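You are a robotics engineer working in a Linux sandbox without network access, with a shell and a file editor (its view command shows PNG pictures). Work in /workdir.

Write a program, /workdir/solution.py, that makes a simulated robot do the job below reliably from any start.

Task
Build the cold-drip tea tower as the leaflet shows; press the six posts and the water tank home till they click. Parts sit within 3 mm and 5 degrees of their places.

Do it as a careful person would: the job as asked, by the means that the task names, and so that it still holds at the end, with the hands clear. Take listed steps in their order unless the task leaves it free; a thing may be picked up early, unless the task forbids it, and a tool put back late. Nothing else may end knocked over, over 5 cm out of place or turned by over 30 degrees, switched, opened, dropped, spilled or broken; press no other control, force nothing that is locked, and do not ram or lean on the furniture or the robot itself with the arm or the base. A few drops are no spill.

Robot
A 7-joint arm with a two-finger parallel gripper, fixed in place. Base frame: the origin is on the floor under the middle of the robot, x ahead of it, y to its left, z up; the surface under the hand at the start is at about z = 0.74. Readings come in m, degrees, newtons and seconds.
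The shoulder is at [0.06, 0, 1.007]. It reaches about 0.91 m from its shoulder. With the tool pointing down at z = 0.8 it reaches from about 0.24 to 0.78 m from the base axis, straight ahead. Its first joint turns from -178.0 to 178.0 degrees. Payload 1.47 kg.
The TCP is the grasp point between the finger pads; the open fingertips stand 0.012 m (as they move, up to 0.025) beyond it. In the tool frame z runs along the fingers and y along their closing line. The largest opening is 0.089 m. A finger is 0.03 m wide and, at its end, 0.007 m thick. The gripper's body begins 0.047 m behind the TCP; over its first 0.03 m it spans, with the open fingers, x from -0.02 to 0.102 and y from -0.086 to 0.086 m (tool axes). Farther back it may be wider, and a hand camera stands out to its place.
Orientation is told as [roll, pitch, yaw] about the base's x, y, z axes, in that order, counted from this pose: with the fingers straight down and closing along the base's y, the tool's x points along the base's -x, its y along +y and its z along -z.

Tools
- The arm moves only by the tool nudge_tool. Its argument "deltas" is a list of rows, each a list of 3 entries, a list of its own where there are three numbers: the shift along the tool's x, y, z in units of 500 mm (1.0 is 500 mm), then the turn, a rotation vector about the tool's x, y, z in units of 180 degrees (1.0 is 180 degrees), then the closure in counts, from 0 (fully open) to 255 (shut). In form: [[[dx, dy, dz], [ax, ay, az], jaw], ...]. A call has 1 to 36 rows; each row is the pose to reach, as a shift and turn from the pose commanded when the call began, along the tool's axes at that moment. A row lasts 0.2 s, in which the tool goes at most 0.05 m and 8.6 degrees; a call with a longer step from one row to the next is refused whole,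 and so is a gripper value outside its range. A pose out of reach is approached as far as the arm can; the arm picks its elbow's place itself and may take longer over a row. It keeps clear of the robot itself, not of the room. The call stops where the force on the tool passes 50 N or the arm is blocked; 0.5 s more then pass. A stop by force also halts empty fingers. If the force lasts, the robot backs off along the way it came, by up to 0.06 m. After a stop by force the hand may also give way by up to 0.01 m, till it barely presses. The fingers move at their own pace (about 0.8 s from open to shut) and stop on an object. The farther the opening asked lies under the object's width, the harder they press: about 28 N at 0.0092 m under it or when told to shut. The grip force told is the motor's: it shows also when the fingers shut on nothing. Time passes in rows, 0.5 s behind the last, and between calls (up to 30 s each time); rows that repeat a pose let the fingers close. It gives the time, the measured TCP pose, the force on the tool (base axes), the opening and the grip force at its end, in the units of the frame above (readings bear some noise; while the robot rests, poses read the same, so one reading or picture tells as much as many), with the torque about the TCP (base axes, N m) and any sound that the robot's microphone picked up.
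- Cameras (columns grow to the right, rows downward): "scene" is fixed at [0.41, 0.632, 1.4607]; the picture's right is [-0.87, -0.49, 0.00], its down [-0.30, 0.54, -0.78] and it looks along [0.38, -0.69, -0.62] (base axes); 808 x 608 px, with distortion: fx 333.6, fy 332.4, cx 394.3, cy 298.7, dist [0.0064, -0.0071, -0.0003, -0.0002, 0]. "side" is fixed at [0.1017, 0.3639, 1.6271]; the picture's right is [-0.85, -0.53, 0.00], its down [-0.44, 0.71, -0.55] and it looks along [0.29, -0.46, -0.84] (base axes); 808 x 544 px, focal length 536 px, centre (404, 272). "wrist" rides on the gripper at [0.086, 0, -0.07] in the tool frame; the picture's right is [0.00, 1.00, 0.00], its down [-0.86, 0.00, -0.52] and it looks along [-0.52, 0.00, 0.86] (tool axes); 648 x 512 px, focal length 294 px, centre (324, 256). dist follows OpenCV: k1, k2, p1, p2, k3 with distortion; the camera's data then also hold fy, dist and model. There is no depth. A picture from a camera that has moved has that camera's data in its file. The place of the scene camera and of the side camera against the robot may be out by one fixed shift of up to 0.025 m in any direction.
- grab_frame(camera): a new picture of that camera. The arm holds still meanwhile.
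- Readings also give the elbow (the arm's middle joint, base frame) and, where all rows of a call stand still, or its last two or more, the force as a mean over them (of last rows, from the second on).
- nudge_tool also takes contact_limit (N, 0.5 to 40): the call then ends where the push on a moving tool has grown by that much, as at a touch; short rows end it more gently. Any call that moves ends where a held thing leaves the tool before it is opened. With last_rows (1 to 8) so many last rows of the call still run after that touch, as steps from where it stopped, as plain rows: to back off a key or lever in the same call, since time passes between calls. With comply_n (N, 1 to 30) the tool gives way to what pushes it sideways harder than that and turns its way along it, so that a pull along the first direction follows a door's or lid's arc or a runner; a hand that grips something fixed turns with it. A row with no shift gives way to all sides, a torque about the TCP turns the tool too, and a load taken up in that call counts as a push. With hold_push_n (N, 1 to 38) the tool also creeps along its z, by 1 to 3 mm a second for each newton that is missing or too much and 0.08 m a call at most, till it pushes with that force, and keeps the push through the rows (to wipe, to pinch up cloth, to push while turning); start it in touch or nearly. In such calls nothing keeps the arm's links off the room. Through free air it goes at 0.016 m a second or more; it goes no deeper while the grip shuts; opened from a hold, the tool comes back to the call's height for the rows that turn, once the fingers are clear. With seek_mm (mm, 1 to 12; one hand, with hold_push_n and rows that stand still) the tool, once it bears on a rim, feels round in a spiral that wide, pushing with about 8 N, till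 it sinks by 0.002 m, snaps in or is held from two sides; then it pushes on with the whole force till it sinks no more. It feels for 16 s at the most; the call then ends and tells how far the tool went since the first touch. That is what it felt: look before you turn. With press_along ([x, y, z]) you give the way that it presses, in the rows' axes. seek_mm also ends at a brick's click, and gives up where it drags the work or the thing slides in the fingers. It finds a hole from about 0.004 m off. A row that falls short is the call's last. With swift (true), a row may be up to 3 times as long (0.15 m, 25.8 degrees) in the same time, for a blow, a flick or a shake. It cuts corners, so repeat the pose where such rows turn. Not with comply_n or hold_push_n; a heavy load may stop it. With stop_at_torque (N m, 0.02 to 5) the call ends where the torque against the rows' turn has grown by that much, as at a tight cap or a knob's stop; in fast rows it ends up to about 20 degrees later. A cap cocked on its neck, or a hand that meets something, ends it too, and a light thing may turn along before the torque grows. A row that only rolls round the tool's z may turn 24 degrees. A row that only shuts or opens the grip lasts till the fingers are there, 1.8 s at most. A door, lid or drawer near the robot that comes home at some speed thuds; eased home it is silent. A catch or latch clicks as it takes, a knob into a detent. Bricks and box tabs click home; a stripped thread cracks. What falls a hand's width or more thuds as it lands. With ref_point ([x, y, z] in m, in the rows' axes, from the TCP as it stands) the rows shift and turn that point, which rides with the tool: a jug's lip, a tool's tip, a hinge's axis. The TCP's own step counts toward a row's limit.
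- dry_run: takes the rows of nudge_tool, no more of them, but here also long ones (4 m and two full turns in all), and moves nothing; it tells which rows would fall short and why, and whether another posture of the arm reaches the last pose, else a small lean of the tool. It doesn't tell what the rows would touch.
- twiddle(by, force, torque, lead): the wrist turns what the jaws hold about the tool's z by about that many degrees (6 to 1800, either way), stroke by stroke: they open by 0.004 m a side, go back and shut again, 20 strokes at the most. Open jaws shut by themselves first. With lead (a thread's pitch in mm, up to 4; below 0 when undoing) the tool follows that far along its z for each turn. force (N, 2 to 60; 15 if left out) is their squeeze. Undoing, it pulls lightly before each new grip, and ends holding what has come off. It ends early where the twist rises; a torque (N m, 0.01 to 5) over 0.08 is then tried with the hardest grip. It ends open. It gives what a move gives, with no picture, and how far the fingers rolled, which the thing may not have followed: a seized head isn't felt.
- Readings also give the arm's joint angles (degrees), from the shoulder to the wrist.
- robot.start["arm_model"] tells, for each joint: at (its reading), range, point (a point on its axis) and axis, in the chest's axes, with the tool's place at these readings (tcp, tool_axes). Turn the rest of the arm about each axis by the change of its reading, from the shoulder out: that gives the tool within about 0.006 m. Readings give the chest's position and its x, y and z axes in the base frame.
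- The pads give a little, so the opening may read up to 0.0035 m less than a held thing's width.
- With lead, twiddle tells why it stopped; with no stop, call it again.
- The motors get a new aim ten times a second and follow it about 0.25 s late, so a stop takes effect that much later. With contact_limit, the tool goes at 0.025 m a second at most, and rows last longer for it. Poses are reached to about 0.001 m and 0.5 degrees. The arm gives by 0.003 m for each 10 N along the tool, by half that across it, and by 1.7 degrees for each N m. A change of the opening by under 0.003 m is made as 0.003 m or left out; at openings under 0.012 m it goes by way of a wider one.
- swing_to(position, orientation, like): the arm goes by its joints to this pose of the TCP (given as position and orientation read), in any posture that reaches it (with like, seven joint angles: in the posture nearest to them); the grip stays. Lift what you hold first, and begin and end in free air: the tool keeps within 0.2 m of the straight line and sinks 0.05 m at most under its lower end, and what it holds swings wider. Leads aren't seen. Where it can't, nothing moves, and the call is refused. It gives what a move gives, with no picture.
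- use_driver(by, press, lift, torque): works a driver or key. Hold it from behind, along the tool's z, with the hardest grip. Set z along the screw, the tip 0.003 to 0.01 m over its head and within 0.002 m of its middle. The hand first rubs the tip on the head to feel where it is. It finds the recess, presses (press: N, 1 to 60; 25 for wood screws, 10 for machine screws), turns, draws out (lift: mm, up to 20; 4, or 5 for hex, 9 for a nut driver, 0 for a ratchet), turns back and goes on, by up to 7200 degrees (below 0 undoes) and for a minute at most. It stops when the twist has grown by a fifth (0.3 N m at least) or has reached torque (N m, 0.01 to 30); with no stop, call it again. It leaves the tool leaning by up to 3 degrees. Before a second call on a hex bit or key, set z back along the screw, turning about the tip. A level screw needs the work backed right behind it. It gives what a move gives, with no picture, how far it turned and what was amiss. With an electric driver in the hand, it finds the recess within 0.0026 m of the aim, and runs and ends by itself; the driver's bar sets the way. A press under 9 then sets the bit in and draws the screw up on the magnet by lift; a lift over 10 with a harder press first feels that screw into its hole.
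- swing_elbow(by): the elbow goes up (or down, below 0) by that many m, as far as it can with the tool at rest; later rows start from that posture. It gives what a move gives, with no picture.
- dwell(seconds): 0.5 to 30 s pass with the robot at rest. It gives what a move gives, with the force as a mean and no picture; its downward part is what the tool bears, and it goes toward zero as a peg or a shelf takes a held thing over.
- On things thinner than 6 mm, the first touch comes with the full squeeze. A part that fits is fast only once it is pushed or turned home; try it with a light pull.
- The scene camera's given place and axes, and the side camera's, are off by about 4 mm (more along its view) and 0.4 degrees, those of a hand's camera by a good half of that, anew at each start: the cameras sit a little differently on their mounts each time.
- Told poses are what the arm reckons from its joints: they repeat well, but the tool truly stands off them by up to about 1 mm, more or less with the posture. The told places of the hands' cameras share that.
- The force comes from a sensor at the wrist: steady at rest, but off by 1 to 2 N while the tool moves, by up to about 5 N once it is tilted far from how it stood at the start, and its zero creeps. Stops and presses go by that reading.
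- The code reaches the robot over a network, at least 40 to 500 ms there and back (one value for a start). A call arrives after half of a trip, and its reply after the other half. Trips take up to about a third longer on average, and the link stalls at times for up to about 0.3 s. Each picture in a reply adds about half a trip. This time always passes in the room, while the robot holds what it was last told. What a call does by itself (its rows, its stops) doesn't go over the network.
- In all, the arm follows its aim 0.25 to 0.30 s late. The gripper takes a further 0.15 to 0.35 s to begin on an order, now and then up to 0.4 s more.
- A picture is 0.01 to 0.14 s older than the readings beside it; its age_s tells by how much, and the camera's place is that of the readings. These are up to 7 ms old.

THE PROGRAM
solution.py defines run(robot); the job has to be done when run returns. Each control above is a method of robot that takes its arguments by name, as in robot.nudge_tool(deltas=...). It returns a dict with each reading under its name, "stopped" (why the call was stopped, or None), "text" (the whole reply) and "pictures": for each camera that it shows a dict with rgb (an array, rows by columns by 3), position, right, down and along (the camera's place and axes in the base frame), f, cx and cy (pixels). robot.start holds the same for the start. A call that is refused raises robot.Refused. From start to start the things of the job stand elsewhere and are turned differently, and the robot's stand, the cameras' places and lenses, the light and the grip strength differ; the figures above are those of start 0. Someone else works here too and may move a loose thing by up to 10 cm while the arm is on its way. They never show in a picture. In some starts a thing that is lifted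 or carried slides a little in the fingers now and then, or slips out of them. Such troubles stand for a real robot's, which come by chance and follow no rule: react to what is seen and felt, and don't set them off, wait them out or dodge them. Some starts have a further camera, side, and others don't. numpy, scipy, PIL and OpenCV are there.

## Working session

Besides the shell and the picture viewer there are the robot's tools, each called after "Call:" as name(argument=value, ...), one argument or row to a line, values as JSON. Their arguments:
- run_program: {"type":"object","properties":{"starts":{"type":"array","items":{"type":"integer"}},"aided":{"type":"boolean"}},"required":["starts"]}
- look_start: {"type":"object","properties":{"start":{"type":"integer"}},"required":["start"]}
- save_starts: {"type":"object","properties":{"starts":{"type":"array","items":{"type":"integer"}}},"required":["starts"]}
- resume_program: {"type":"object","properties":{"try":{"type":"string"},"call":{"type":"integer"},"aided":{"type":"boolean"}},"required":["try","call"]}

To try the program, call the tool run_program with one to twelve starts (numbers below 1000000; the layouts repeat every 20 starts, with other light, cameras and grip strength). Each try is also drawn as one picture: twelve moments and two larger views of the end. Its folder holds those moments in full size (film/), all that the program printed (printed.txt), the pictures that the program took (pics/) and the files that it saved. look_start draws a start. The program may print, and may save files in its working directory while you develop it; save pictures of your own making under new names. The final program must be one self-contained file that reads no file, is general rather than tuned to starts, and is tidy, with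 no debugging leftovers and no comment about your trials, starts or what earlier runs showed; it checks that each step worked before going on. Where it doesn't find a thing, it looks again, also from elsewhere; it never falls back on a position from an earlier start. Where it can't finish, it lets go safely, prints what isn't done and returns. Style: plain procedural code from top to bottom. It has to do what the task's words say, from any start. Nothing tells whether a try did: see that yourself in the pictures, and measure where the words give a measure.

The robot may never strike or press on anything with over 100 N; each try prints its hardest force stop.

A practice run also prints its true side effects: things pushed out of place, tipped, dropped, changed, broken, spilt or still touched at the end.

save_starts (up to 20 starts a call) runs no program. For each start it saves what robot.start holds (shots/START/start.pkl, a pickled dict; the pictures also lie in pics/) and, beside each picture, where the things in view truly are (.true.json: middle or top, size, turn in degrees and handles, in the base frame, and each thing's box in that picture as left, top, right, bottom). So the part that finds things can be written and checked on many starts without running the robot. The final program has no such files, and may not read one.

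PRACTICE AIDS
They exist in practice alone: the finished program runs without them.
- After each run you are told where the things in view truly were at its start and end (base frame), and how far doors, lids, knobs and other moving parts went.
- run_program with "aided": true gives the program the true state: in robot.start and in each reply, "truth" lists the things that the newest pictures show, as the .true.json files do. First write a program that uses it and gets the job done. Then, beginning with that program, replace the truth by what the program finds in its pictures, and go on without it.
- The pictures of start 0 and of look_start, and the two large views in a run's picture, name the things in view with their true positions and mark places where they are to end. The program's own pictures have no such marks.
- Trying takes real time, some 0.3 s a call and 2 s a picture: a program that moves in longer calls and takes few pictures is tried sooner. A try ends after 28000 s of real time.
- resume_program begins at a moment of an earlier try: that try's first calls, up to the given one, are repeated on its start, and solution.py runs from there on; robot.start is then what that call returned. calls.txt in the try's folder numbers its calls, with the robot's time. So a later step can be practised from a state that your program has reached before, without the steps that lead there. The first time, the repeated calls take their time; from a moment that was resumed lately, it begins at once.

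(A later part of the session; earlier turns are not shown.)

View /workdir/v/m.png

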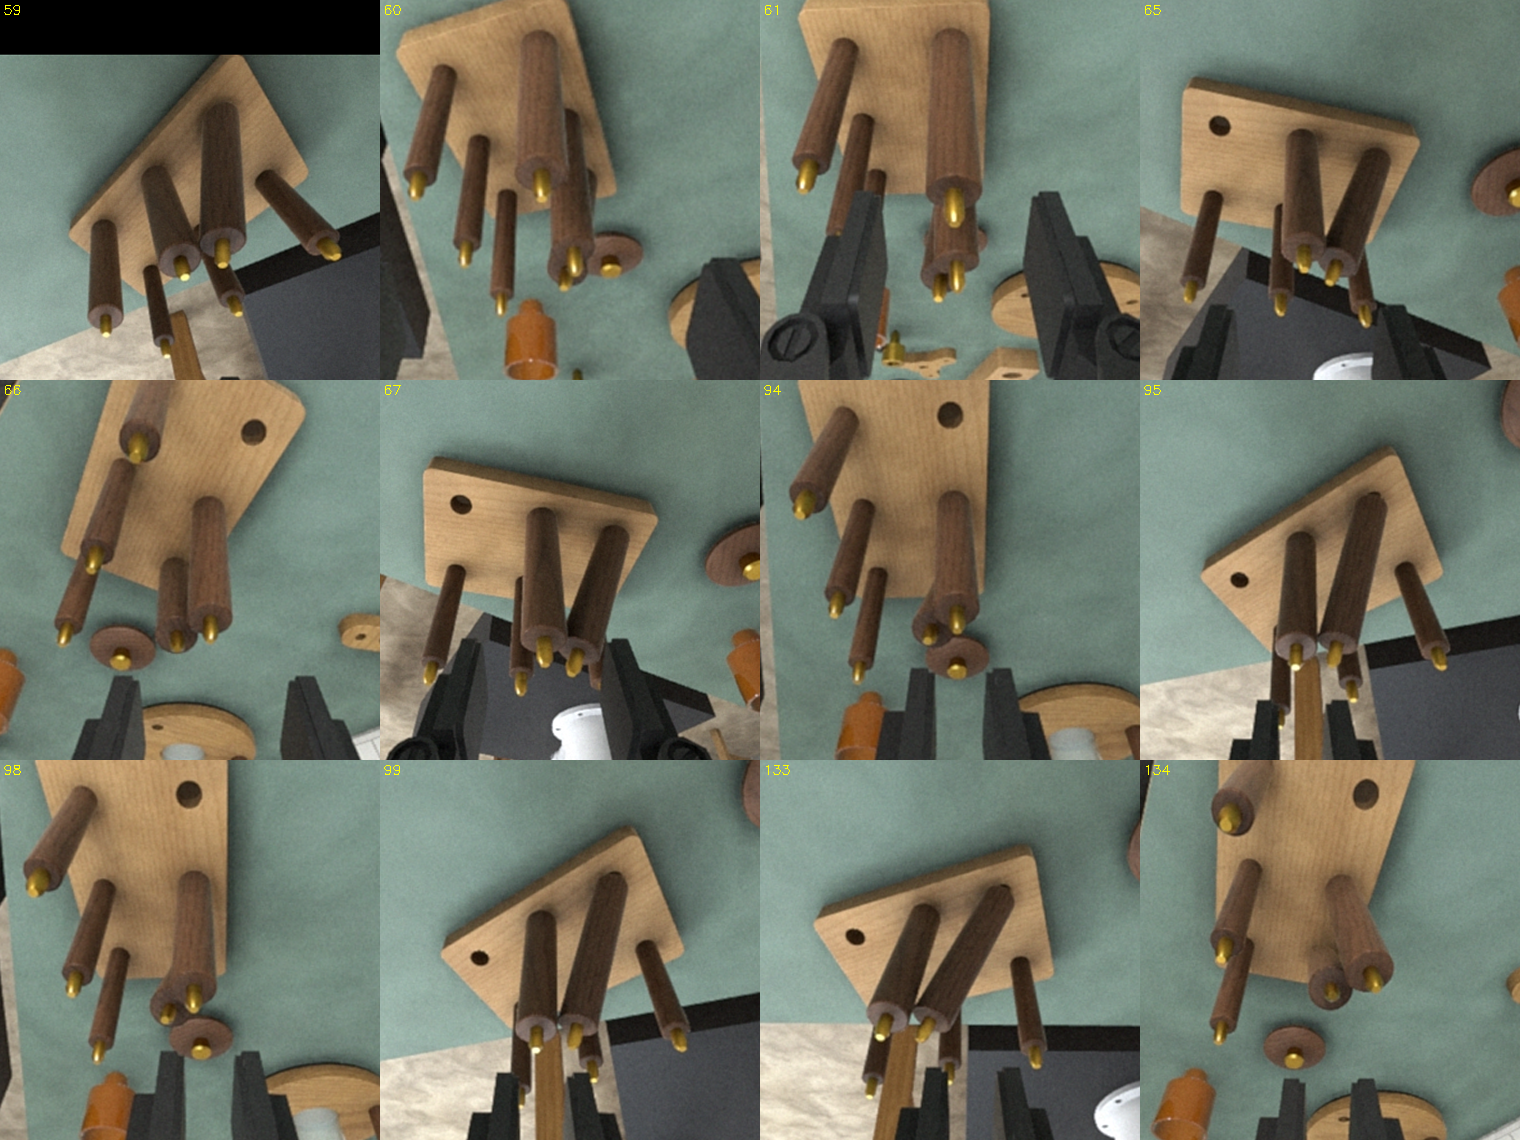

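```bash
cd /workdir; ls; wc -l src/*; cat src/j_work.py
```

```text
a.py
a2.py
a3.py
a4.py
a5.py
a6.py
base.py
build.sh
cal4.pkl
cg0.pkl
cg1.pkl
col.pkl
crops.py
dev.py
drops.txt
e1.py
e2.py
e3.py
e4.py
e5.py
ed.py
exp_assemble0.py
exp_body.py
final_a.py
found20.pkl
found21.pkl
found22.pkl
found23.pkl
found24.pkl
found25.pkl
found26.pkl
found27.pkl
found28.pkl
found29.pkl
found30.pkl
found31.pkl
found32.pkl
found33.pkl
found34.pkl
found35.pkl
found36.pkl
found37.pkl
found38.pkl
found39.pkl
g.py
geo.py
gt.pkl
hand.pkl
hand.py
hand2.pkl
hand3.pkl
hand3.py
lean.pkl
m1.py
m2.py
m3.py
main.py
meas.py
mont.py
o1.txt
o2.txt
p4.pkl
pics
pm.py
resume.txt
runs
seat.pkl
shots
show.py
solution.py
src
src_v18
src_v19
src_v20
src_v21
src_v22
src_v23
src_v24
src_v25
start0
t1.py
t2.py
t3.py
t4.py
t5.py
t6.py
t7.py
t8.py
tab.py
u1.py
u10.py
u11.py
u12.py
u13.py
u14.py
u15.py
u16.py
u17.py
u18.py
u19.py
u2.py
u20.py
u21.py
u22.py
u23.py
u24.py
u25.py
u26.py
u27.py
u28.py
u29.py
u3.py
u30.py
u31.py
u32.py
u33.py
u34.py
u35.py
u36.py
u37.py
u38.py
u39.py
u4.py
u40.py
u41.py
u42.py
u43.py
u44.py
u45.py
u46.py
u47.py
u48.py
u49.py
u5.py
u50.py
u51.py
u52.py
u53.py
u54.py
u55.py
u56.py
u57.py
u58.py
u59.py
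u6.py
u7.py
u8.py
u9.py
v
   86 src/a_head.py
   73 src/b_arm.py
  195 src/c_shapes.py
  136 src/d_sight.py
  306 src/e_find.py
   85 src/f_room.py
  244 src/g_move.py
  199 src/h_locate.py
  126 src/i_plan.py
  337 src/j_work.py
   38 src/x_collect.py
   22 src/x_swing.py
   88 src/z_debug.py
   44 src/z_drop.py
   34 src/z_exp.py
   23 src/z_test.py
 2036 total


# ---------------------------------------------------------------- building

def make_step(kind, place, depth, base, span, clicks=False):
    return SimpleNamespace(kind=kind, place=place, depth=depth, base=base, span=span, clicks=clicks)


# The leaflet's steps: the part, its place in the foot's frame, how deep it goes in, what takes it,
# the opening with which the fingertips can press on its top, and whether it clicks.
STEPS = [
    make_step("carafe", pose(15 * UP), 7, "foot", 33),
    *(make_step("thick post", turn @ pose((68, 0, 11.8)), 10.2, "foot", 0, True) for turn in THREE_WAYS),
    make_step("large shelf", pose(120.6 * UP), 13.2, "thick post", 38),
    make_step("amber glass", pose(113.4 * UP), 22.2, "large shelf", 42),
    make_step("infuser", pose(148 * UP), 35.4, "amber glass", 44),
    make_step("dish", pose(187.7 * UP), 7.3, "infuser", 45),
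    *(make_step("thin post", turn @ pose((46, 0, 125)), 10.6, "large shelf", 0, True) for turn in THREE_WAYS),
    make_step("small shelf", pose(217.8 * UP), 13.2, "thin post", 24),
    make_step("nozzle", pose(211.6 * UP) @ spin(60), 21.2, "small shelf", 17),
    make_step("tank", pose(241.4 * UP), 12.2, "nozzle", 48, True),
    make_step("lid", pose(304.3 * UP), 7.1, "tank", 0),
]
# Where a post's hole is felt for: how far off, and at what angle to the fingers' closing line.
HOPS = [(1.6, way) for way in (90, 270, 150, 330, 30, 210)] + [(3.2, 90), (3.2, 270)]


def near_posture(tool, q):
    return solve_from(tool[None], q)[0][0]


def take(part, way, views):
    """Grips a part as planned, if it is still where the views showed it, and lifts it."""
    others, part.pose = others_than(part), way.start
    S.misses.append(middle_of(part))
    set_jaw(way.opening)
    travel(near_posture(part.pose @ way.grasp @ pose(-BACK * UP), way.posture))
    view, frame = snap(), pose(middle_of(part))
    usual = refine([part], views, frame, np.full(6, 0.01), (1,), others)
    if refine([part], [view], frame, (0.7, 0.7, 0.2, 0.01, 0.01, 0.01), (3, 2, 1.4, 1), others) < 0.55 * usual:
        raise Trouble(f"the {part.kind} is no longer where it was")
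    target = part.pose @ way.grasp
    if not approach(target, -target[:3, 2], (20, 6, 0)):
        settle(target)
    short = (inv(S.tool) @ target)[2, 3]
    if short > 3.5:
        rims = [(x, side * (S.opening / 2 + 8), fingertip(S.opening)) for x in range(-15, 16, 3) for side in (1, -1)]
        S.bumps.append(cKDTree(apply(S.tool, np.array(rims))))
        let_go(way.opening)
        raise Trouble(f"the hand met something on its way to the {part.kind}")
    set_jaw(way.width - 14)
    if not way.width - 5 < S.opening < way.width + 2.5:
        let_go(way.opening)
        raise Trouble(f"the fingers did not close on the {part.kind}")
    S.held, S.width, S.grip, S.origin = part, way.width, pose(short * UP) @ inv(way.grasp), part.pose
    S.jarred, S.misses = False, []
    move(pose(15 * UP) @ S.tool, step=4)
    move(pose(25 * UP) @ S.tool, step=10)


def bring(goals, depth):
    """Brings the held part above the handiest of the goals; gives that goal, the opening to let go with, and a view."""
    others = others_than(S.held)
    for _ in range(3):
        tools, grip = goals @ inv(S.grip), S.grip
        costs, postures, openings = access(tools, S.width, others, depth + 30)
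        costs += 5 * sight_cost(pose((depth + 5) * UP) @ tools, goals[0, :3, 3] + (depth + 1) * UP, others)
        best = (costs + np.abs(postures - S.q).max(1) / 200).argmin()
        if costs[best] > BLOCKED:
            raise Trouble(f"the hand cannot put the {S.held.kind} down there")
        travel(near_posture(pose((depth + 30) * UP) @ tools[best], postures[best]))
        view = snap()
        check_grip(view)
        change = inv(grip) @ S.grip
        if norm(change[:3, 3]) < 10 and norm(turn_of(change)) < 6:
            break
    return goals[best], openings[best], view


def set_down(target, depth, inside=0 * UP):
    """Lowers the hand till the held part bears, feeling for the hole if that is too soon; tells whether it went in.

    A post hops from spot to spot for that: rubbed round, it would drag the tower along.
    Half way in, the part is shifted by the given amount.
    """
    def height():
        return S.tool[2, 3] - target[2, 3]

    hops = [length * heading(bearing(target[:3, 1]) + way) for length, way in HOPS if "post" in S.held.kind]
    for shift in (0 * UP, *hops):
        settle(pose(shift + (depth + 5) * UP) @ target)
        if not approach(pose(shift) @ target, UP, (depth + 1, depth - 2, depth / 2 - 1), 5):
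            approach(pose(shift + inside) @ target, UP, (depth / 2 - 2, -2, -7), 5)
        if height() > 3.5:
            push(10)
        if height() > max(3.5, depth - 3.5) and not hops:
            push(10, seek_mm=5)
        if height() < max(4.5, 0.45 * depth):
            return True
        S.jarred = True
        push(1)  # lifted straight out of a push, the part would turn in the fingers
        move(pose((depth + 5 - height()) * UP) @ S.tool, step=4)
    return False


def put_aside(goals):
    """Sets the held part down on the bench, or back into the rack."""
    goal, opening, _ = bring(goals, 15)
    approach(goal @ inv(S.grip), UP, (22,), 4)
    settle(pose(20 * UP) @ goal @ inv(S.grip))
    if "post" not in S.held.kind or tilt_of(goal) > 10:
        approach(goal @ inv(S.grip), UP, (8, 2, -4, -10), 4)
    elif not set_down(goal @ inv(S.grip), 14):
        raise Trouble("the post does not go back into the rack")
    let_go(opening)


def lower_into(step, place):
    """Lines the held part up with its place and lowers it; tells whether it has entered."""
    def target():
        return S.parts[0].pose @ place @ inv(S.grip)

    for _ in range(3):
        approach(target(), UP, (step.depth + 7,))
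        settle(pose((step.depth + 6) * UP) @ target())
        view = snap()
        if not check_grip(view) and S.failures < 2:
            move(pose(30 * UP) @ S.tool, step=8)
            raise Trouble(f"it is not clear how the {step.kind} sits in the fingers")
        if not check_tower(view, step, S.held):
            break
        if set_down(target(), step.depth, 0 * UP if step.clicks else towards_axis(view, S.held)):
            return True
    move(pose(30 * UP) @ S.tool, step=8)
    return False


def press(force):
    """Presses straight down, up to a force or till there is a click, and eases off again."""
    for share in (0.65, 1):
        if not S.clicked:
            push(share * force)
    push(2)


def press_top(part, step):
    """Presses a part home with the fingertips; tells whether they found it."""
    top = part.pose[:3, 3] + (part.shape.edges[:, 0, 2].max() + fingertip(step.span)) * UP
    tools = pose(top) @ (ALL_ROUND[:, None] @ pitch(np.array([0.0, 10]))).reshape(-1, 4, 4) @ HAND_DOWN
    costs, postures, _ = access(tools, step.span, others_than(part), 15)
    best = (costs + (180 - tilt_of(tools)) / 3).argmin()
    if costs[best] > BLOCKED:
        raise Trouble(f"the fingertips cannot get at the {part.kind}")
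    set_jaw(step.span)
    travel(near_posture(pose(25 * UP) @ tools[best], postures[best]))
    settle(pose(20 * UP) @ tools[best])
    touched = approach(tools[best], UP, (6, -8), 4)
    if touched:
        press(36 if step.clicks else 10)
    move(pose(20 * UP) @ S.tool, step=8)
    return touched


def check_seat(part, step, goal, views):
    """Fits a part that has been let go of at its goal; tells whether it is lined up with it, and whether it is down."""
    raised_by = [pose(height * UP) for height in np.arange(0, step.depth + 2, 3)]
    cocked = [pose(4 * UP + tilt / 3 * way, tilt * np.cross(way, UP))
              for way in heading(np.arange(0.0, 360, 45)) for tilt in (8, 18)]
    fits = []
    for start in raised_by + cocked:
        part.pose, tilted = goal @ start, tilt_of(start) > 1
        play = np.append(np.multiply((0.5, 0.5, 1.5, 0.5, 0.5), 1 + 4 * tilted), 2 if part.kind in KEYED else 0.01)
        fit = refine([part], views, part.pose, play, screens=tower())
        fits.append((fit - 0.05 * bool(fits) - 0.05 * tilted, part.pose))
    fit, part.pose = max(fits, key=lambda fit: fit[0])
    off = inv(goal) @ part.pose
    lined_up = fit > (0.35 if part.kind in CLEAR else 0.42) and norm(off[:2, 3]) < 2.5 and norm(turn_of(off)) < 4
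    return lined_up, lined_up and -5 < off[2, 3] < 2


def finish(part, step, views):
    """Checks a part that has been let go of at its place, and presses it home if need be; tells whether it is home."""
    goals = goals_of(step)
    place = inv(S.parts[0].pose) @ goals[norm(turn_of(inv(goals) @ part.pose)).argmin()]
    pressed = False
    for look in range(3):
        if look or not views:
            views = look_at(middle_of(part), tower())
        for view in views:
            check_tower(view, step, part)
        lined_up, down = check_seat(part, step, S.parts[0].pose @ place, views)
        if not S.clicked and lined_up and not pressed and (step.clicks or look and not down):
            pressed = press_top(part, step)
        if S.clicked or down and (pressed or not step.clicks):
            part.place, part.step, part.pose = place, step, S.parts[0].pose @ place
            if not lined_up:
                move(pose(40 * UP) @ S.tool, step=10)
                find_tower()
            return True
        if look and not lined_up:
            break
    return False


def build_in(step):
    """Puts the held part into the tower, presses it home if need be, and checks it."""
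    part = S.held
    for _ in range(3):
        goal, opening, view = bring(goals_of(step), step.depth)
        place = inv(S.parts[0].pose) @ goal
        if check_tower(view, step, part) and lower_into(step, place):
            break
        find_tower()
    else:
        raise Trouble(f"the {part.kind} does not go in")
    if step.clicks:
        press(20 if "post" in part.kind else 30)  # any more, and it would slide in the fingers
    let_go(opening)
    if not finish(part, step, [snap()]):
        raise Trouble(f"the {part.kind} does not sit in its place")


def part_for(step):
    """The part to go on with: first one that got lost or lies on the foot, last one that lies askew.
    Where none turns up, it may have fallen into its place."""
    loose = [part for part in others_than(*tower()) if part.kind == step.kind]
    if not loose:
        if S.failures < 2:
            raise Trouble(f"the {step.kind} is not to be found")
        loose = [make_part(step.kind, goals_of(step)[0])]
        S.parts += loose
    return min(loose, key=lambda part: (is_good(part), not over_foot(middle_of(part)), tilt_of(part.pose) > 10))


def locate(part):
    """Finds how a loose part lies now, and gives close views of it; forgets it if they do not show it."""
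    for _ in range(2):
        views = inspect(part)
        if is_good(part):
            return views
    S.parts = others_than(part)
    raise Trouble(f"the {part.kind} is not in sight")


def in_the_way(part, step):
    """The loose part that lies on this one or leaves the hand no room, if any."""
    loose = others_than(part, *tower())
    for other in loose:
        if distance_to([other], surface_of(part) + np.array([6, 12, 20])[:, None, None] * UP).min() < -1:
            return other
    points = np.vstack([surface_of(part), surface_of(S.parts[0])])
    near = [other for other in loose if distance_to([other], points, 50.0).min() < 40]
    if near and plan(part, step, others_than(part)).cost > BLOCKED:
        return next((other for other in near if plan(part, step, others_than(part, other)).cost < BLOCKED), None)
    return None


def work_on(step):
    """Takes a step's part to its place, or makes the move that is needed first."""
    part = part_for(step)
    off = (part.pose - goals_of(step)[0])[:3, 3]
    if norm(off[:2]) < 15 and off[2] > -15 and finish(part, step, []):
        return
    if not is_good(part):
        locate(part)
        return
    obstacle = in_the_way(part, step)
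    if obstacle:
        part, step = obstacle, next(later for later in STEPS if later.kind == obstacle.kind)
    views = locate(part)
    way = plan(part, step, others_than(part), aside=bool(obstacle))
    if way.cost > BLOCKED:
        raise Trouble(f"there is no way to take the {part.kind}")
    take(part, way, views)
    if way.rest is None:
        build_in(step)
    else:
        put_aside(way.rest)


def free_hand():
    """What the hand holds goes back to where it was taken from, or else onto a clear patch of the bench."""
    if S.held:
        patches = [rests.reshape(-1, 4, 4) for rests in resting_places(S.held)]
        for goals in (S.origin @ same_poses(S.held.kind), *patches):
            try:
                if S.held:
                    put_aside(goals)
            except S.mishaps as trouble:
                print(f"Setting down did not work: {trouble}.")
    if S.held:
        with suppress(*S.mishaps):
            approach(S.tool, -UP, np.linspace(0, surface_of(S.held)[:, 2].min() - S.table + 10, 8)[1:], 4)
            let_go(S.width + 10)


def steps_left():
    return [step for step in STEPS if not any(part.step is step for part in S.parts)]


def do_step(step):
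    """Works on a step while it is the next one; where it keeps going wrong, the whole bench is looked over anew."""
    S.clicked, S.failures, S.bumps, S.misses = False, 0, [], []
    for _ in range(20):
        try:
            if S.in_doubt:
                take_stock()
            work_on(step)
        except S.mishaps as trouble:
            print(f"Trying again: {trouble}.")
            S.failures += 1
            free_hand()
            S.in_doubt = S.failures % 3 == 0 or len(S.parts) <= len(STEPS)
        if not any(first is step for first in steps_left()[:1]):
            return
        if S.failures == 8:
            break
    raise Trouble(f"the {step.kind} could not be put in")


def run(robot):
    S.robot, S.held, S.parts, S.clutter, S.clicked = robot, None, [], None, False
    S.in_doubt, S.chance = True, np.random.default_rng(0)
    S.mount_error, S.table = np.eye(4), 740.0
    S.mishaps = Trouble, robot.Refused, ValueError  # the last where the pictures show too little to reckon with
    learn_arm(robot.start)
    note(robot.start)
    try:
        for _ in range(len(STEPS) + 6):
            do_step(steps_left()[0])
            if not steps_left():
                move(pose(40 * UP) @ S.tool)
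                break
    except S.mishaps as trouble:
        print(f"Stopping: {trouble}.")
    missing = ", ".join(step.kind for step in steps_left())
    print(f"Not built in: {missing}." if missing else "The tower is built.")
```

```bash
cd /workdir; cat src/a_head.py src/f_room.py src/h_locate.py src/i_plan.py
```

```text
"""Builds the cold-drip tea tower.

Lengths are in mm, angles in degrees, and poses are 4x4 matrices in the base frame.
"""
import warnings
from contextlib import suppress
from itertools import product
from types import SimpleNamespace

import cv2
import numpy as np
from scipy import ndimage
from scipy.spatial import cKDTree
from scipy.spatial.transform import Rotation

warnings.filterwarnings("ignore", "Gimbal lock")  # any of the equal sets of angles will do

S = SimpleNamespace()  # what is known about the robot and the bench; run() fills it in


class Trouble(Exception):
    """A step did not work as intended."""


# ---------------------------------------------------------------- poses

UP = np.array([0.0, 0.0, 1.0])
HAND_DOWN = np.diag([-1.0, 1.0, -1.0, 1.0])


def pose(at=(0, 0, 0), turn=(0, 0, 0)):
    """Pose(s) from a place and a rotation vector."""
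    at, turn = np.broadcast_arrays(np.array(at, float), np.array(turn, float))
    T = np.zeros(at.shape[:-1] + (4, 4))
    T[..., :3, :3] = Rotation.from_rotvec(np.radians(turn).reshape(-1, 3)).as_matrix().reshape(at.shape + (3,))
    T[..., :3, 3] = at
    T[..., 3, 3] = 1
    return T


def spin(angle):
    return pose(turn=np.multiply.outer(angle, UP))


def pitch(angle):
    return pose(turn=np.multiply.outer(angle, (0, 1, 0)))


def inv(T):
    return np.linalg.inv(T)


def apply(T, points):
    return points @ np.swapaxes(T[..., :3, :3], -1, -2) + T[..., None, :3, 3]


def turn_of(T):
    """Rotation vector(s) of pose(s)."""
    vectors = Rotation.from_matrix(T[..., :3, :3].reshape(-1, 3, 3)).as_rotvec()
    return np.degrees(vectors).reshape(T.shape[:-2] + (3,))


def dot(a, b):
    return np.einsum("...i,...i", a, b)


def norm(vectors):
    return np.sqrt(dot(vectors, vectors))


def unit(vectors):
    return vectors / (norm(vectors)[..., None] + 1e-9)


def angle_between(a, b):
    return np.degrees(np.arccos(np.clip(dot(unit(a), unit(b)), -1, 1)))


def heading(angle):
    """Level unit vector(s)."""
    angle = np.radians(angle)
    return np.stack([np.cos(angle), np.sin(angle), 0 * angle], -1)


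def bearing(vectors):
    return np.degrees(np.arctan2(vectors[..., 1], vectors[..., 0]))


# ---------------------------------------------------------------- free space

CELL, LEVELS = 8, 42
MAST = np.array([-100.0, 190.0])  # the upright of the robot's own stand
BLOCKED = 100  # costs from here on mean that something would be touched


def map_clutter(views, parts):
    """Maps what else stands on the bench: space is free where the bench or one of the parts shows behind it."""
    spots = bench_spots(S.shoulder, 2 * (REACH + 100) // CELL, CELL)
    heights = np.full(spots.shape[:2], LEVELS)
    bare = np.minimum(*(distance_to(parts, spots + height * UP, 20.0) for height in (8, 28))) < 14
    for view in views:
        free = cv2.erode(np.uint8(likeness(view, "bench") > 100), np.ones((3, 3)))
        bare |= pick_pixels(free, project(view, spots)[0]) > 0
        for part in parts:
            pixels, depths = project(view, surface_of(part))
            for pixel, depth in zip(pixels[depths > 100].astype(int).tolist(), depths[depths > 100]):
                cv2.circle(free, pixel, int(5 * view.focal / depth + 2), 1, -1)
        free *= view.open
        for level in range(LEVELS):
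            left = heights > level
            clear = pick_pixels(free, project(view, spots[left] + level * CELL * UP)[0])
            heights[left] = np.where(clear, level, heights[left])
    heights = ndimage.grey_opening(np.maximum(heights, 2 * ~bare), 2)
    bench = ndimage.binary_opening(heights == 0, iterations=3)
    middle = len(heights) / 2
    on_the_way = [middle + share * (np.indices(heights.shape) - middle) for share in np.arange(0.2, 1, 0.04)]
    beyond_edge = np.any([bench[tuple(cells.astype(int))] for cells in on_the_way], 0)
    solid = np.arange(LEVELS + 10) < (heights * beyond_edge)[..., None]
    S.clutter = CELL * (ndimage.distance_transform_edt(~solid) - ndimage.distance_transform_edt(solid) - 0.5)
    S.spots, S.room = spots, CELL * ndimage.distance_transform_edt(heights == 0)


def clutter_distance(points):
    if S.clutter is None:
        return np.full(points.shape[:-1], np.inf)
    cells = np.clip(np.round((points - S.spots[0, 0]) / CELL).astype(int), 0, np.array(S.clutter.shape) - 1)
    return S.clutter[cells[..., 0], cells[..., 1], cells[..., 2]]


def crowding(points, radii, parts):
    """Cost of sets of balls for coming near the bench, the robot's stand, the clutter, past bumps and the parts."""
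    def gap_cost(distances):
        gap = np.clip((distances - radii).min(-1), 0, 30)
        return (6 - gap / 5) / (gap + 2) + BLOCKED * (gap < 0.5)

    column = norm(points[..., :2] - S.shoulder[:2]) - 75 + 10 * np.maximum(0, points[..., 2] - S.shoulder[2] - 100)
    cost = gap_cost(np.minimum(column, norm(points[..., :2] - MAST) - 50))
    cost += np.interp((points[..., 2] - radii).min(-1) - S.table, (0.4, 0.5, 3), (BLOCKED, 6, 0))
    cost += np.minimum(15 - (clutter_distance(points) - radii).min(-1), 60).clip(0) ** 2 / 60
    for bumps in S.bumps:
        cost += 25 * ((bumps.query(points, distance_upper_bound=np.max(radii) + 1)[0] - radii).min(-1) < 1)
    for part in parts:
        cost += gap_cost(distance_to([part], points, np.max(radii) + 30.0))
    return cost


def arm_cost(q, parts):
    """Cost of postures for how near the forearm and the wrist come to things."""
    _, pivots, axes = forward(q)
    elbow, wrist, flange = pivots[..., 3, :], pivots[..., 5, :], pivots[..., 6, :]
    points = [elbow, wrist, (wrist + flange) / 2] + [wrist - back * axes[..., 4, :] for back in (70, 140, 210, 280)]
    return crowding(np.stack(points, -2), np.array([70, 60, 55, 52, 52, 52, 55]), parts)


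def hand_cost(tools, opening, parts, margin=0, held=None):
    """Cost of tool poses for how near the hand, and a held part, come to things."""
    balls = hand_balls(opening)
    if held:
        balls = np.vstack([balls, np.insert(apply(S.grip, held.shape.faces[:200, 0]), 3, 1, axis=1)])
    return crowding(apply(tools, balls[..., :3]), balls[..., 3] + margin, parts)


def others_than(*some):
    return [part for part in S.parts if not any(part is one for one in some)]


def sight_cost(tools, point, parts):
    """1 for each tool pose from which the parts hide a point from the hand's camera, else 0."""
    rays = unit((tools @ WRIST_CAMERA)[:, None, :3, 3] - point)
    screens = [part for part in parts if part.kind not in CLEAR]
    return 1.0 * (distance_to(screens, point + np.arange(8, 200, 4)[:, None] * rays).min(1) < 1)


# ---------------------------------------------------------------- keeping track of the parts

SEARCH_ORDER = ("large shelf", "small shelf", "lid", *["thick post"] * 3, *["thin post"] * 3, "infuser", "nozzle",
                "tank", "dish", "amber glass", "carafe")
SURE = 0.56  # a score that nothing but the right part gets


def is_good(part):
    """Whether a part's score will do. Less will do for glass, and once looking again has not helped."""
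    return part.score > (0.3 if part.kind in CLEAR else 0.41) - 0.03 * (S.failures > 3)


def credit(part):
    """A part's score, or less where the hand has failed more than once to take it."""
    return part.score * (0.8 if sum(norm(middle_of(part) - spot) < 30 for spot in S.misses) > 1 else 1)


def tower():
    """The foot and what has been built on it."""
    return [part for part in S.parts if part.place is not None]


def set_tower(foot_pose):
    for part in tower():
        part.pose = foot_pose @ part.place


def inspect(part, radius=130):
    """Takes a close look where the part should be and updates its pose and score; gives the views."""
    others, before = others_than(part), middle_of(part)
    views = look_at(before, others, distance=max(220, 3.2 * part.shape.radius))
    rate(part, views, others)
    for any_way in (False, True):
        if views and (part.score < (0.6, SURE)[any_way] or S.failures and not any_way):
            for found in search(part.kind, views, others, before, 40 if is_good(part) else radius, any_way)[:1]:
                if found.score > part.score + 0.02:
                    part.pose, part.score = found.pose, found.score
    return views


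def find(kind, views):
    """A part of a kind that the views show and that is not known yet, if any; doubts are settled by a close look."""
    guesses, best = [], None
    for guess in search(kind, views, S.parts, S.shoulder, REACH):
        if len(guesses) < 4 and guess.score > (credit(best) if best else 0.2) and not overlaps(guess, guesses):
            guesses.append(guess)
            if guess.score < SURE:
                inspect(guess, 50)
            best = max(filter(is_good, guesses), key=credit, default=None)
    return best


def find_foot(views):
    """Finds the foot exactly, and with it the bench's height and how the camera sits on the hand."""
    foot = find("foot", views)
    if not foot:
        raise Trouble("the foot is not to be found")
    views = look_at(middle_of(foot), [], 4, 270) + best_views(views, middle_of(foot), foot.shape.radius, 6)
    for spreads in ((6, 4, 3, 2), (2, 1.4, 1, 0.7, 0.7)):
        fit = refine([foot], views, foot.pose, (8, 8, 8, 0.01, 0.01, 5), spreads, mount_play=np.repeat([3, 0.5], 3))
    if fit < 0.4:
        raise Trouble("the foot cannot be made out")
    foot.place, S.table = np.eye(4), foot.pose[2, 3]
    S.parts.append(foot)


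def fit_tower(views, starts, spreads):
    """Fits the tower to the views from the best of some poses of the foot, rather the first; tells how well."""
    foot, fits = S.parts[0], []
    for start in starts:
        set_tower(pose((S.table - start[2, 3]) * UP) @ levelled(start, start[:3, 3]))
        fit = refine(tower(), views, foot.pose, (5, 5, 0.3, 0.01, 0.01, 4), spreads)
        fits.append((fit - 0.02 * bool(fits), foot.pose))
    fit, best = max(fits, key=lambda fit: fit[0])
    set_tower(best)
    return fit


def find_tower():
    """Finds the tower again after it has been moved; a part that has been knocked off it counts as loose again."""
    foot = S.parts[0]
    for _ in range(3):
        views = look_at(middle_of(foot), tower()[1:], 3, 330)
        guesses = search("foot", views, [], middle_of(foot), 130)[:2]
        fit_tower(views, [guess.pose for guess in (foot, *guesses)], (3, 2))
        fit_tower(views, foot.pose @ spin(np.arange(0.0, 360, 8)), (4, 2))
        if fit_tower(views, [foot.pose], (3, 2, 1.4, 1)) > 0.42:
            break
    else:
        raise Trouble("the tower cannot be made out")
    for part in tower()[1:]:
        copy = make_part(part.kind, part.pose)
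        fit = refine([copy], views, part.pose, np.repeat([0.7, 0.01], 3), (2, 1), others_than(part))
        if 0 < fit < 0.3 and not part.step.clicks:
            part.place, part.step, part.score = None, None, 0.0
            raise Trouble(f"the {part.kind} has come off the tower")


def take_stock():
    """Maps the bench, and finds all parts that are not known or no longer where they were."""
    set_jaw(14)
    views = survey()
    learn_green(views)
    map_clutter(views, tower())
    if S.parts:
        find_tower()
    else:
        find_foot(views)
    for part in others_than(*tower()):
        rate(part, views, others_than(part))
    S.parts = [part for part in S.parts if part.place is not None or is_good(part) and credit(part) == part.score]
    wanted = list(SEARCH_ORDER)
    for part in S.parts[1:]:
        wanted.remove(part.kind)
    for kind in wanted:
        S.parts += filter(None, [find(kind, views)])
    map_clutter(views, S.parts)
    S.in_doubt = False


def likely_slides(view, edges, pads, swings):
    """The slides and turns between the pads that bring edges onto those in the view, and how likely each is as such."""
    slides, turns = np.mgrid[-18:19, :1, -20:17].reshape(3, -1).T, np.arange(-40.0, 41, 2)
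    changes = pads @ pose(slides) @ pitch(turns)[:, None] @ inv(pads)
    sideways = np.abs(slides[:, 0]) + np.abs(turns)[:, None]
    odds = 1.08 + (0.007 if S.jarred else 0.018) * (sideways + 0.3 * np.abs(slides[:, 2]))
    odds += 0 if swings else np.minimum(0.08 * sideways, 0.22)
    image, layers = edge_likeness(view, 1), layers_of(view, edges[:, 0], edges[:, 0] + edges[:, 1])
    scores = odds ** -0.4
    for row, some in zip(scores, changes):
        columns, rows = np.int32(project(view, apply(some, edges[:, 0]))[0].T + 0.5)
        row *= image[layers[:, None], rows.clip(0, image.shape[1] - 1), columns.clip(0, image.shape[2] - 1)].mean(0)
    scores *= scores == ndimage.maximum_filter(scores.reshape(len(turns), 37, 37), 3).reshape(scores.shape)
    best = np.unravel_index(np.argsort(-scores, None)[:12], scores.shape)
    return zip(changes[best], 1 / odds[best])


def fit_in_fingers(part, view):
    """Moves a held part to where the view shows it between the pads, and tells how well it fits there.

    A part that hangs straight, and has not been jarred on a rim, has little cause to move but down.
    """
    start, swings = part.pose, part.kind in SHELVES or tilt_of(S.origin) > 10 or S.jarred
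    pads = view.tool @ pose((fingertip(S.width) - 8) * UP) @ pitch(bearing(view.tool[2, [2, 0]]))
    play = (0.3, 0.3, 0.3, 0.1, 0.3, 0.1) if swings else (0.15, 0.3, 0.7, 0.1, 0.1, 0.1)
    edges, fits = visible_edges(view, [part], tower()), []
    if len(edges) < 20:
        return 0.4
    for change, chance in [(np.eye(4), 1), *likely_slides(view, edges[:120], pads, swings)]:
        part.pose = change @ start
        fit = refine([part], [view], pads, play, (3, 2, 1.4, 1), tower())
        shown = len(visible_edges(view, [part], tower())) / len(edges)
        fits.append((fit * chance * min(1, shown / 0.85) ** 0.5, fit, part.pose))
    _, fit, part.pose = max(fits, key=lambda fit: fit[0])
    return fit


def check_grip(view):
    """Updates how the held part sits in the fingers, and tells whether that could be made out."""
    part = S.held
    part.pose = view.tool @ S.grip
    reverse = make_part(part.kind, part.pose @ end_for_end(part.shape))
    fit = fit_in_fingers(part, view)
    if part.kind in ("amber glass", "infuser") and 30 < tilt_of(S.origin) < 150:
        other = fit_in_fingers(reverse, view)
        if other * ends_match(reverse, [view], tower()) > 1.15 * fit * ends_match(part, [view], tower()):
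            fit, part.pose = other, reverse.pose
    if part.kind == "nozzle":
        refine([part], [view], part.pose, (0.01, 0.01, 0.01, 0.01, 0.01, 4))
    S.grip = inv(view.tool) @ part.pose
    return fit > (0.27 if part.kind in CLEAR else 0.35)


def check_tower(view, step, loose):
    """Updates the tower's pose from a view, going by what takes the step's part; tells whether it is in place."""
    foot, before = S.parts[0], S.parts[0].pose
    fit = refine(tower(), [view], foot.pose, (2, 2, 0.2, 0.01, 0.01, 1), (5, 3, 2, 1.4, 1), [loose])
    if fit < 0.35:
        set_tower(before)
        return False
    bases = [part for part in tower() if part.kind == step.base]
    screens = [part for part in tower() if part.kind != step.base] + [loose]
    turn = 0.01 if step.base not in (*HOLES, "thick post", "thin post") else 0.3
    refine(bases, [view], foot.pose, (0.5, 0.5, 0.1, 0.01, 0.01, turn), (2, 1.4, 1), screens)
    moved = bases[0].pose @ inv(bases[0].place)
    set_tower(pose((S.table - moved[2, 3]) * UP) @ levelled(moved, moved[:3, 3]))
    return True


def towards_axis(view, loose):
    """A shift towards the foot's axis, within the play of a joint, so that the plays do not add up."""
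    lower = [part for part in tower() if part.kind in ("foot", "thick post")]
    copies = [make_part(part.kind, part.pose) for part in lower]
    screens = [part for part in tower() if part.kind not in ("foot", "thick post")] + [loose]
    fit = refine(copies, [view], lower[0].pose, (1.5, 1.5, 0.01, 0.01, 0.01, 0.3), (2, 1.4, 1, 0.7), screens)
    off = (copies[0].pose - lower[0].pose)[:3, 3]
    return unit(off) * min(norm(off), 0.8) * (fit > 0.45)


# ---------------------------------------------------------------- planning grasps

# Where the fingers can take a part, the best place first:
# its width there, the height, and how far the fingertips reach past that point.
GRIPS = {
    "carafe": [(53, 38, 10), (53, 36, 5)],
    "thick post": [(21, 90, 14), (21, 70, 5), (21, 35, 5), (7, 116, 4), (12, 2.5, 4)],
    "thin post": [(15, 78, 14), (15, 64, 4), (15, 30, 4), (7, 100, 3), (9, 2.5, 3)],
    "large shelf": [(28, 8, 5), (28, 13, 5), (28, 3, 5)],
    "small shelf": [(28, 8, 5), (28, 13, 5)],
    "amber glass": [(52, 57, 12), (52, 62, 6), (52, 35, 6)],
    "infuser": [(54, 42, 5), (54, 45, 3), (45, 15, 8)],
    "dish": [(54, 13, 4), (54, 16, 3), (54, 8.5, 4)],
    "nozzle": [(30, 35, 9), (30, 38, 5), (30, 27, 5), (14, 12, 4)],
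    "tank": [(58, 47, 16), (58, 58, 10)],
    "lid": [(17.5, 22, 7), (17.5, 25, 4), (59, 9, 5)],
}
ARM_GRIPS = {"large shelf": 50, "small shelf": 44}  # how far out a shelf's arm is held
# How a part may be put aside, as a tilt and a turn about its axis. From a slant it tips over by itself,
# which serves to right a part that lies upside down.
LEANS = {kind: [(0, 0), (90, 0)] for kind in GRIPS}
LEANS.update({kind: [(0, 0), (-35, 0), (-55, 0), (-75, 0)] for kind in (*SHELVES, "dish", "lid")})
LEANS.update({kind: [(90, 0)] for kind in ("thick post", "thin post", "tank")})
LEANS.update(nozzle=[(90, 70), (90, -70), (120, 180)])
GAPS, GAP_COSTS = (22, 10, 5), (0, 1.5, 5)  # by how much the open hand is wider than the part
ALL_ROUND = spin(np.arange(0.0, 360, 15))
THREE_WAYS = spin(np.array([0.0, 120, 240]))


def grasps_of(kind):
    """Tool poses in a part's frame from which the hand can close on it, the part's widths there, and their costs."""
    turns = ALL_ROUND[::12] if kind in SHELVES else ALL_ROUND if kind == "nozzle" else ALL_ROUND[:1]
    choices = [(rank, side, width, pose((ARM_GRIPS.get(kind, 0), 0, height)) @ turn @ pitch(tilt) @ HAND_DOWN
                @ pose((side, 0, depth - fingertip(width))))
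               for rank, (width, height, depth) in enumerate(GRIPS[kind]) for side in ((0, -10, 10) if rank else (0,))
               for turn in turns for tilt in range(-165, 181, 15)]
    ranks, sides, widths, grasps = map(np.array, zip(*choices))
    slant = angle_between((grasps @ WRIST_CAMERA)[:, :3, 3], UP)  # seen end-on, a slide in the fingers hardly shows
    costs = ranks ** 2 + np.abs(sides) / 4 + (180 - tilt_of(grasps)) / 30 + np.maximum(0, 36 - slant) / 8
    for gap, back in ((2, 0), (GAPS[1], 10), (GAPS[1], 25)):
        balls = hand_balls(widths + gap)
        clearances = SHAPES[kind].distance(apply(grasps @ pose(-back * UP), balls[..., :3])) - balls[..., 3]
        costs += BLOCKED * (clearances.min(1) < 0)
    if kind == "nozzle":
        costs += np.abs(grasps[:, 0, 1])
    return grasps[costs < BLOCKED], widths[costs < BLOCKED], costs[costs < BLOCKED]


def same_poses(kind):
    """Turns that leave a part looking the same."""
    return THREE_WAYS if kind in SHELVES else ALL_ROUND[:1] if kind == "nozzle" else ALL_ROUND


def access(tools, widths, parts, lift):
    """For tool poses of any leading shape: the cost of closing or opening the hand there, coming in from behind
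    and lifting by so much; the posture; and the opening to come in with."""
    shape = tools.shape[:-2]
    tools, widths = tools.reshape(-1, 4, 4), np.broadcast_to(widths, shape).ravel()
    costs, postures, openings = np.full(len(tools), np.inf), np.zeros((len(tools), 7)), np.zeros(len(tools))
    usable = np.flatnonzero(tools[:, 2, 2] < 0.1)
    if len(usable):
        usable = usable[hand_cost(tools[usable], widths[usable], []) < BLOCKED]
    if len(usable):
        q, cost = solve(tools[usable])
        usable, q, cost = usable[cost < np.inf], q[cost < np.inf], cost[cost < np.inf]
    if len(usable):
        tools, widths = tools[usable], widths[usable]
        for away in (tools @ pose(-BACK * UP), pose(lift * UP) @ tools):
            other, reached = solve_from(away, q)
            cost += np.where(reached, np.abs(other - q).max(1) / 40 + strain(other) / 4, np.inf)
        ways = [extra + np.max([hand_cost(tools @ pose(-back * UP), widths + gap, parts) for back in (0, 20, BACK)], 0)
                for gap, extra in zip(GAPS, GAP_COSTS)]
        lifted = np.max([hand_cost(pose(height * UP) @ tools, widths, parts) for height in (0, lift / 2, lift)], 0)
        costs[usable] = cost + arm_cost(q, parts) + np.maximum(np.min(ways, 0), lifted)
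        postures[usable], openings[usable] = q, widths + np.take(GAPS, np.argmin(ways, 0))
    return costs.reshape(shape), postures.reshape(*shape, 7), openings.reshape(shape)


def goals_of(step):
    """The poses that a step's part may have in the tower."""
    return S.parts[0].pose @ step.place @ (THREE_WAYS if step.kind in KEYED else ALL_ROUND)


def resting_places(part):
    """For some clear patches of the bench: the poses in which a part may be put aside there, each with a like one."""
    spots = S.spots[::3, ::3]
    room = np.minimum(S.room[::3, ::3], distance_to(others_than(part), spots + 15 * UP, 150.0)) - part.shape.radius
    costs = np.abs(norm((spots - S.shoulder)[..., :2]) - 480) / 3 + norm(spots - middle_of(part)) / 20
    costs -= np.minimum(room, 60)
    costs[room < 15] = np.inf
    turns = np.vstack([ALL_ROUND[::2] @ pitch(tilt) @ spin(turn) @ pose(-part.shape.middle)
                       for tilt, turn in LEANS[part.kind]])
    turns[:, 2, 3] -= apply(turns, part.shape.edges[:, 0])[..., 2].min(1)
    for _ in range(3):
        if costs.min() < np.inf:
            spot = spots.reshape(-1, 3)[costs.argmin()]
            costs[norm(spots - spot) < 100] = np.inf
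            yield (pose(spot) @ turns)[:, None] @ same_poses(part.kind)[::12]


def plan(part, step, parts, aside=False):
    """The best way to take a part, past the given ones: straight to its place, or else aside for a new grasp."""
    grasps, widths, grasp_costs = grasps_of(part.kind)
    starts = part.pose @ same_poses(part.kind)
    taking, postures, openings = access(starts[:, None] @ grasps, widths, parts, 40)
    first = taking.min(0) + grasp_costs / 3 + S.failures * S.chance.random(len(grasps))
    last = access(goals_of(step)[:, None] @ grasps, widths, parts, step.depth + 30)[0].min(0) + grasp_costs
    last[widths < 15] = np.inf  # a pin or a tenon only serves to fetch a part out of a corner
    options = [(BLOCKED * aside + first + last, None)]
    if options[0][0].min() > first.min() + 12 and first.min() < BLOCKED:
        useful = np.minimum(first, last) < BLOCKED
        for rests in resting_places(part):
            resting = np.full((len(rests), len(grasps)), np.inf)
            resting[:, useful] = access(rests[:, :, None] @ grasps[useful], widths[useful], parts, 40)[0].min(1)
            tilts = np.round(tilt_of(rests[:, :1]))
            afterwards = np.where(tilts % 90, 12 + last.min(), (resting + last).min(1, keepdims=True))
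            totals = 6 + first + resting + afterwards + tilts / 45
            best = totals.min(1).argmin()
            options.append((totals[best], rests[best]))
    totals, rest = min(options, key=lambda option: option[0].min())
    grasp = totals.argmin()
    start = taking[:, grasp].argmin()
    return SimpleNamespace(cost=totals[grasp], start=starts[start], grasp=grasps[grasp], width=widths[grasp], rest=rest,
                           posture=postures[start, grasp], opening=openings[start, grasp])
```

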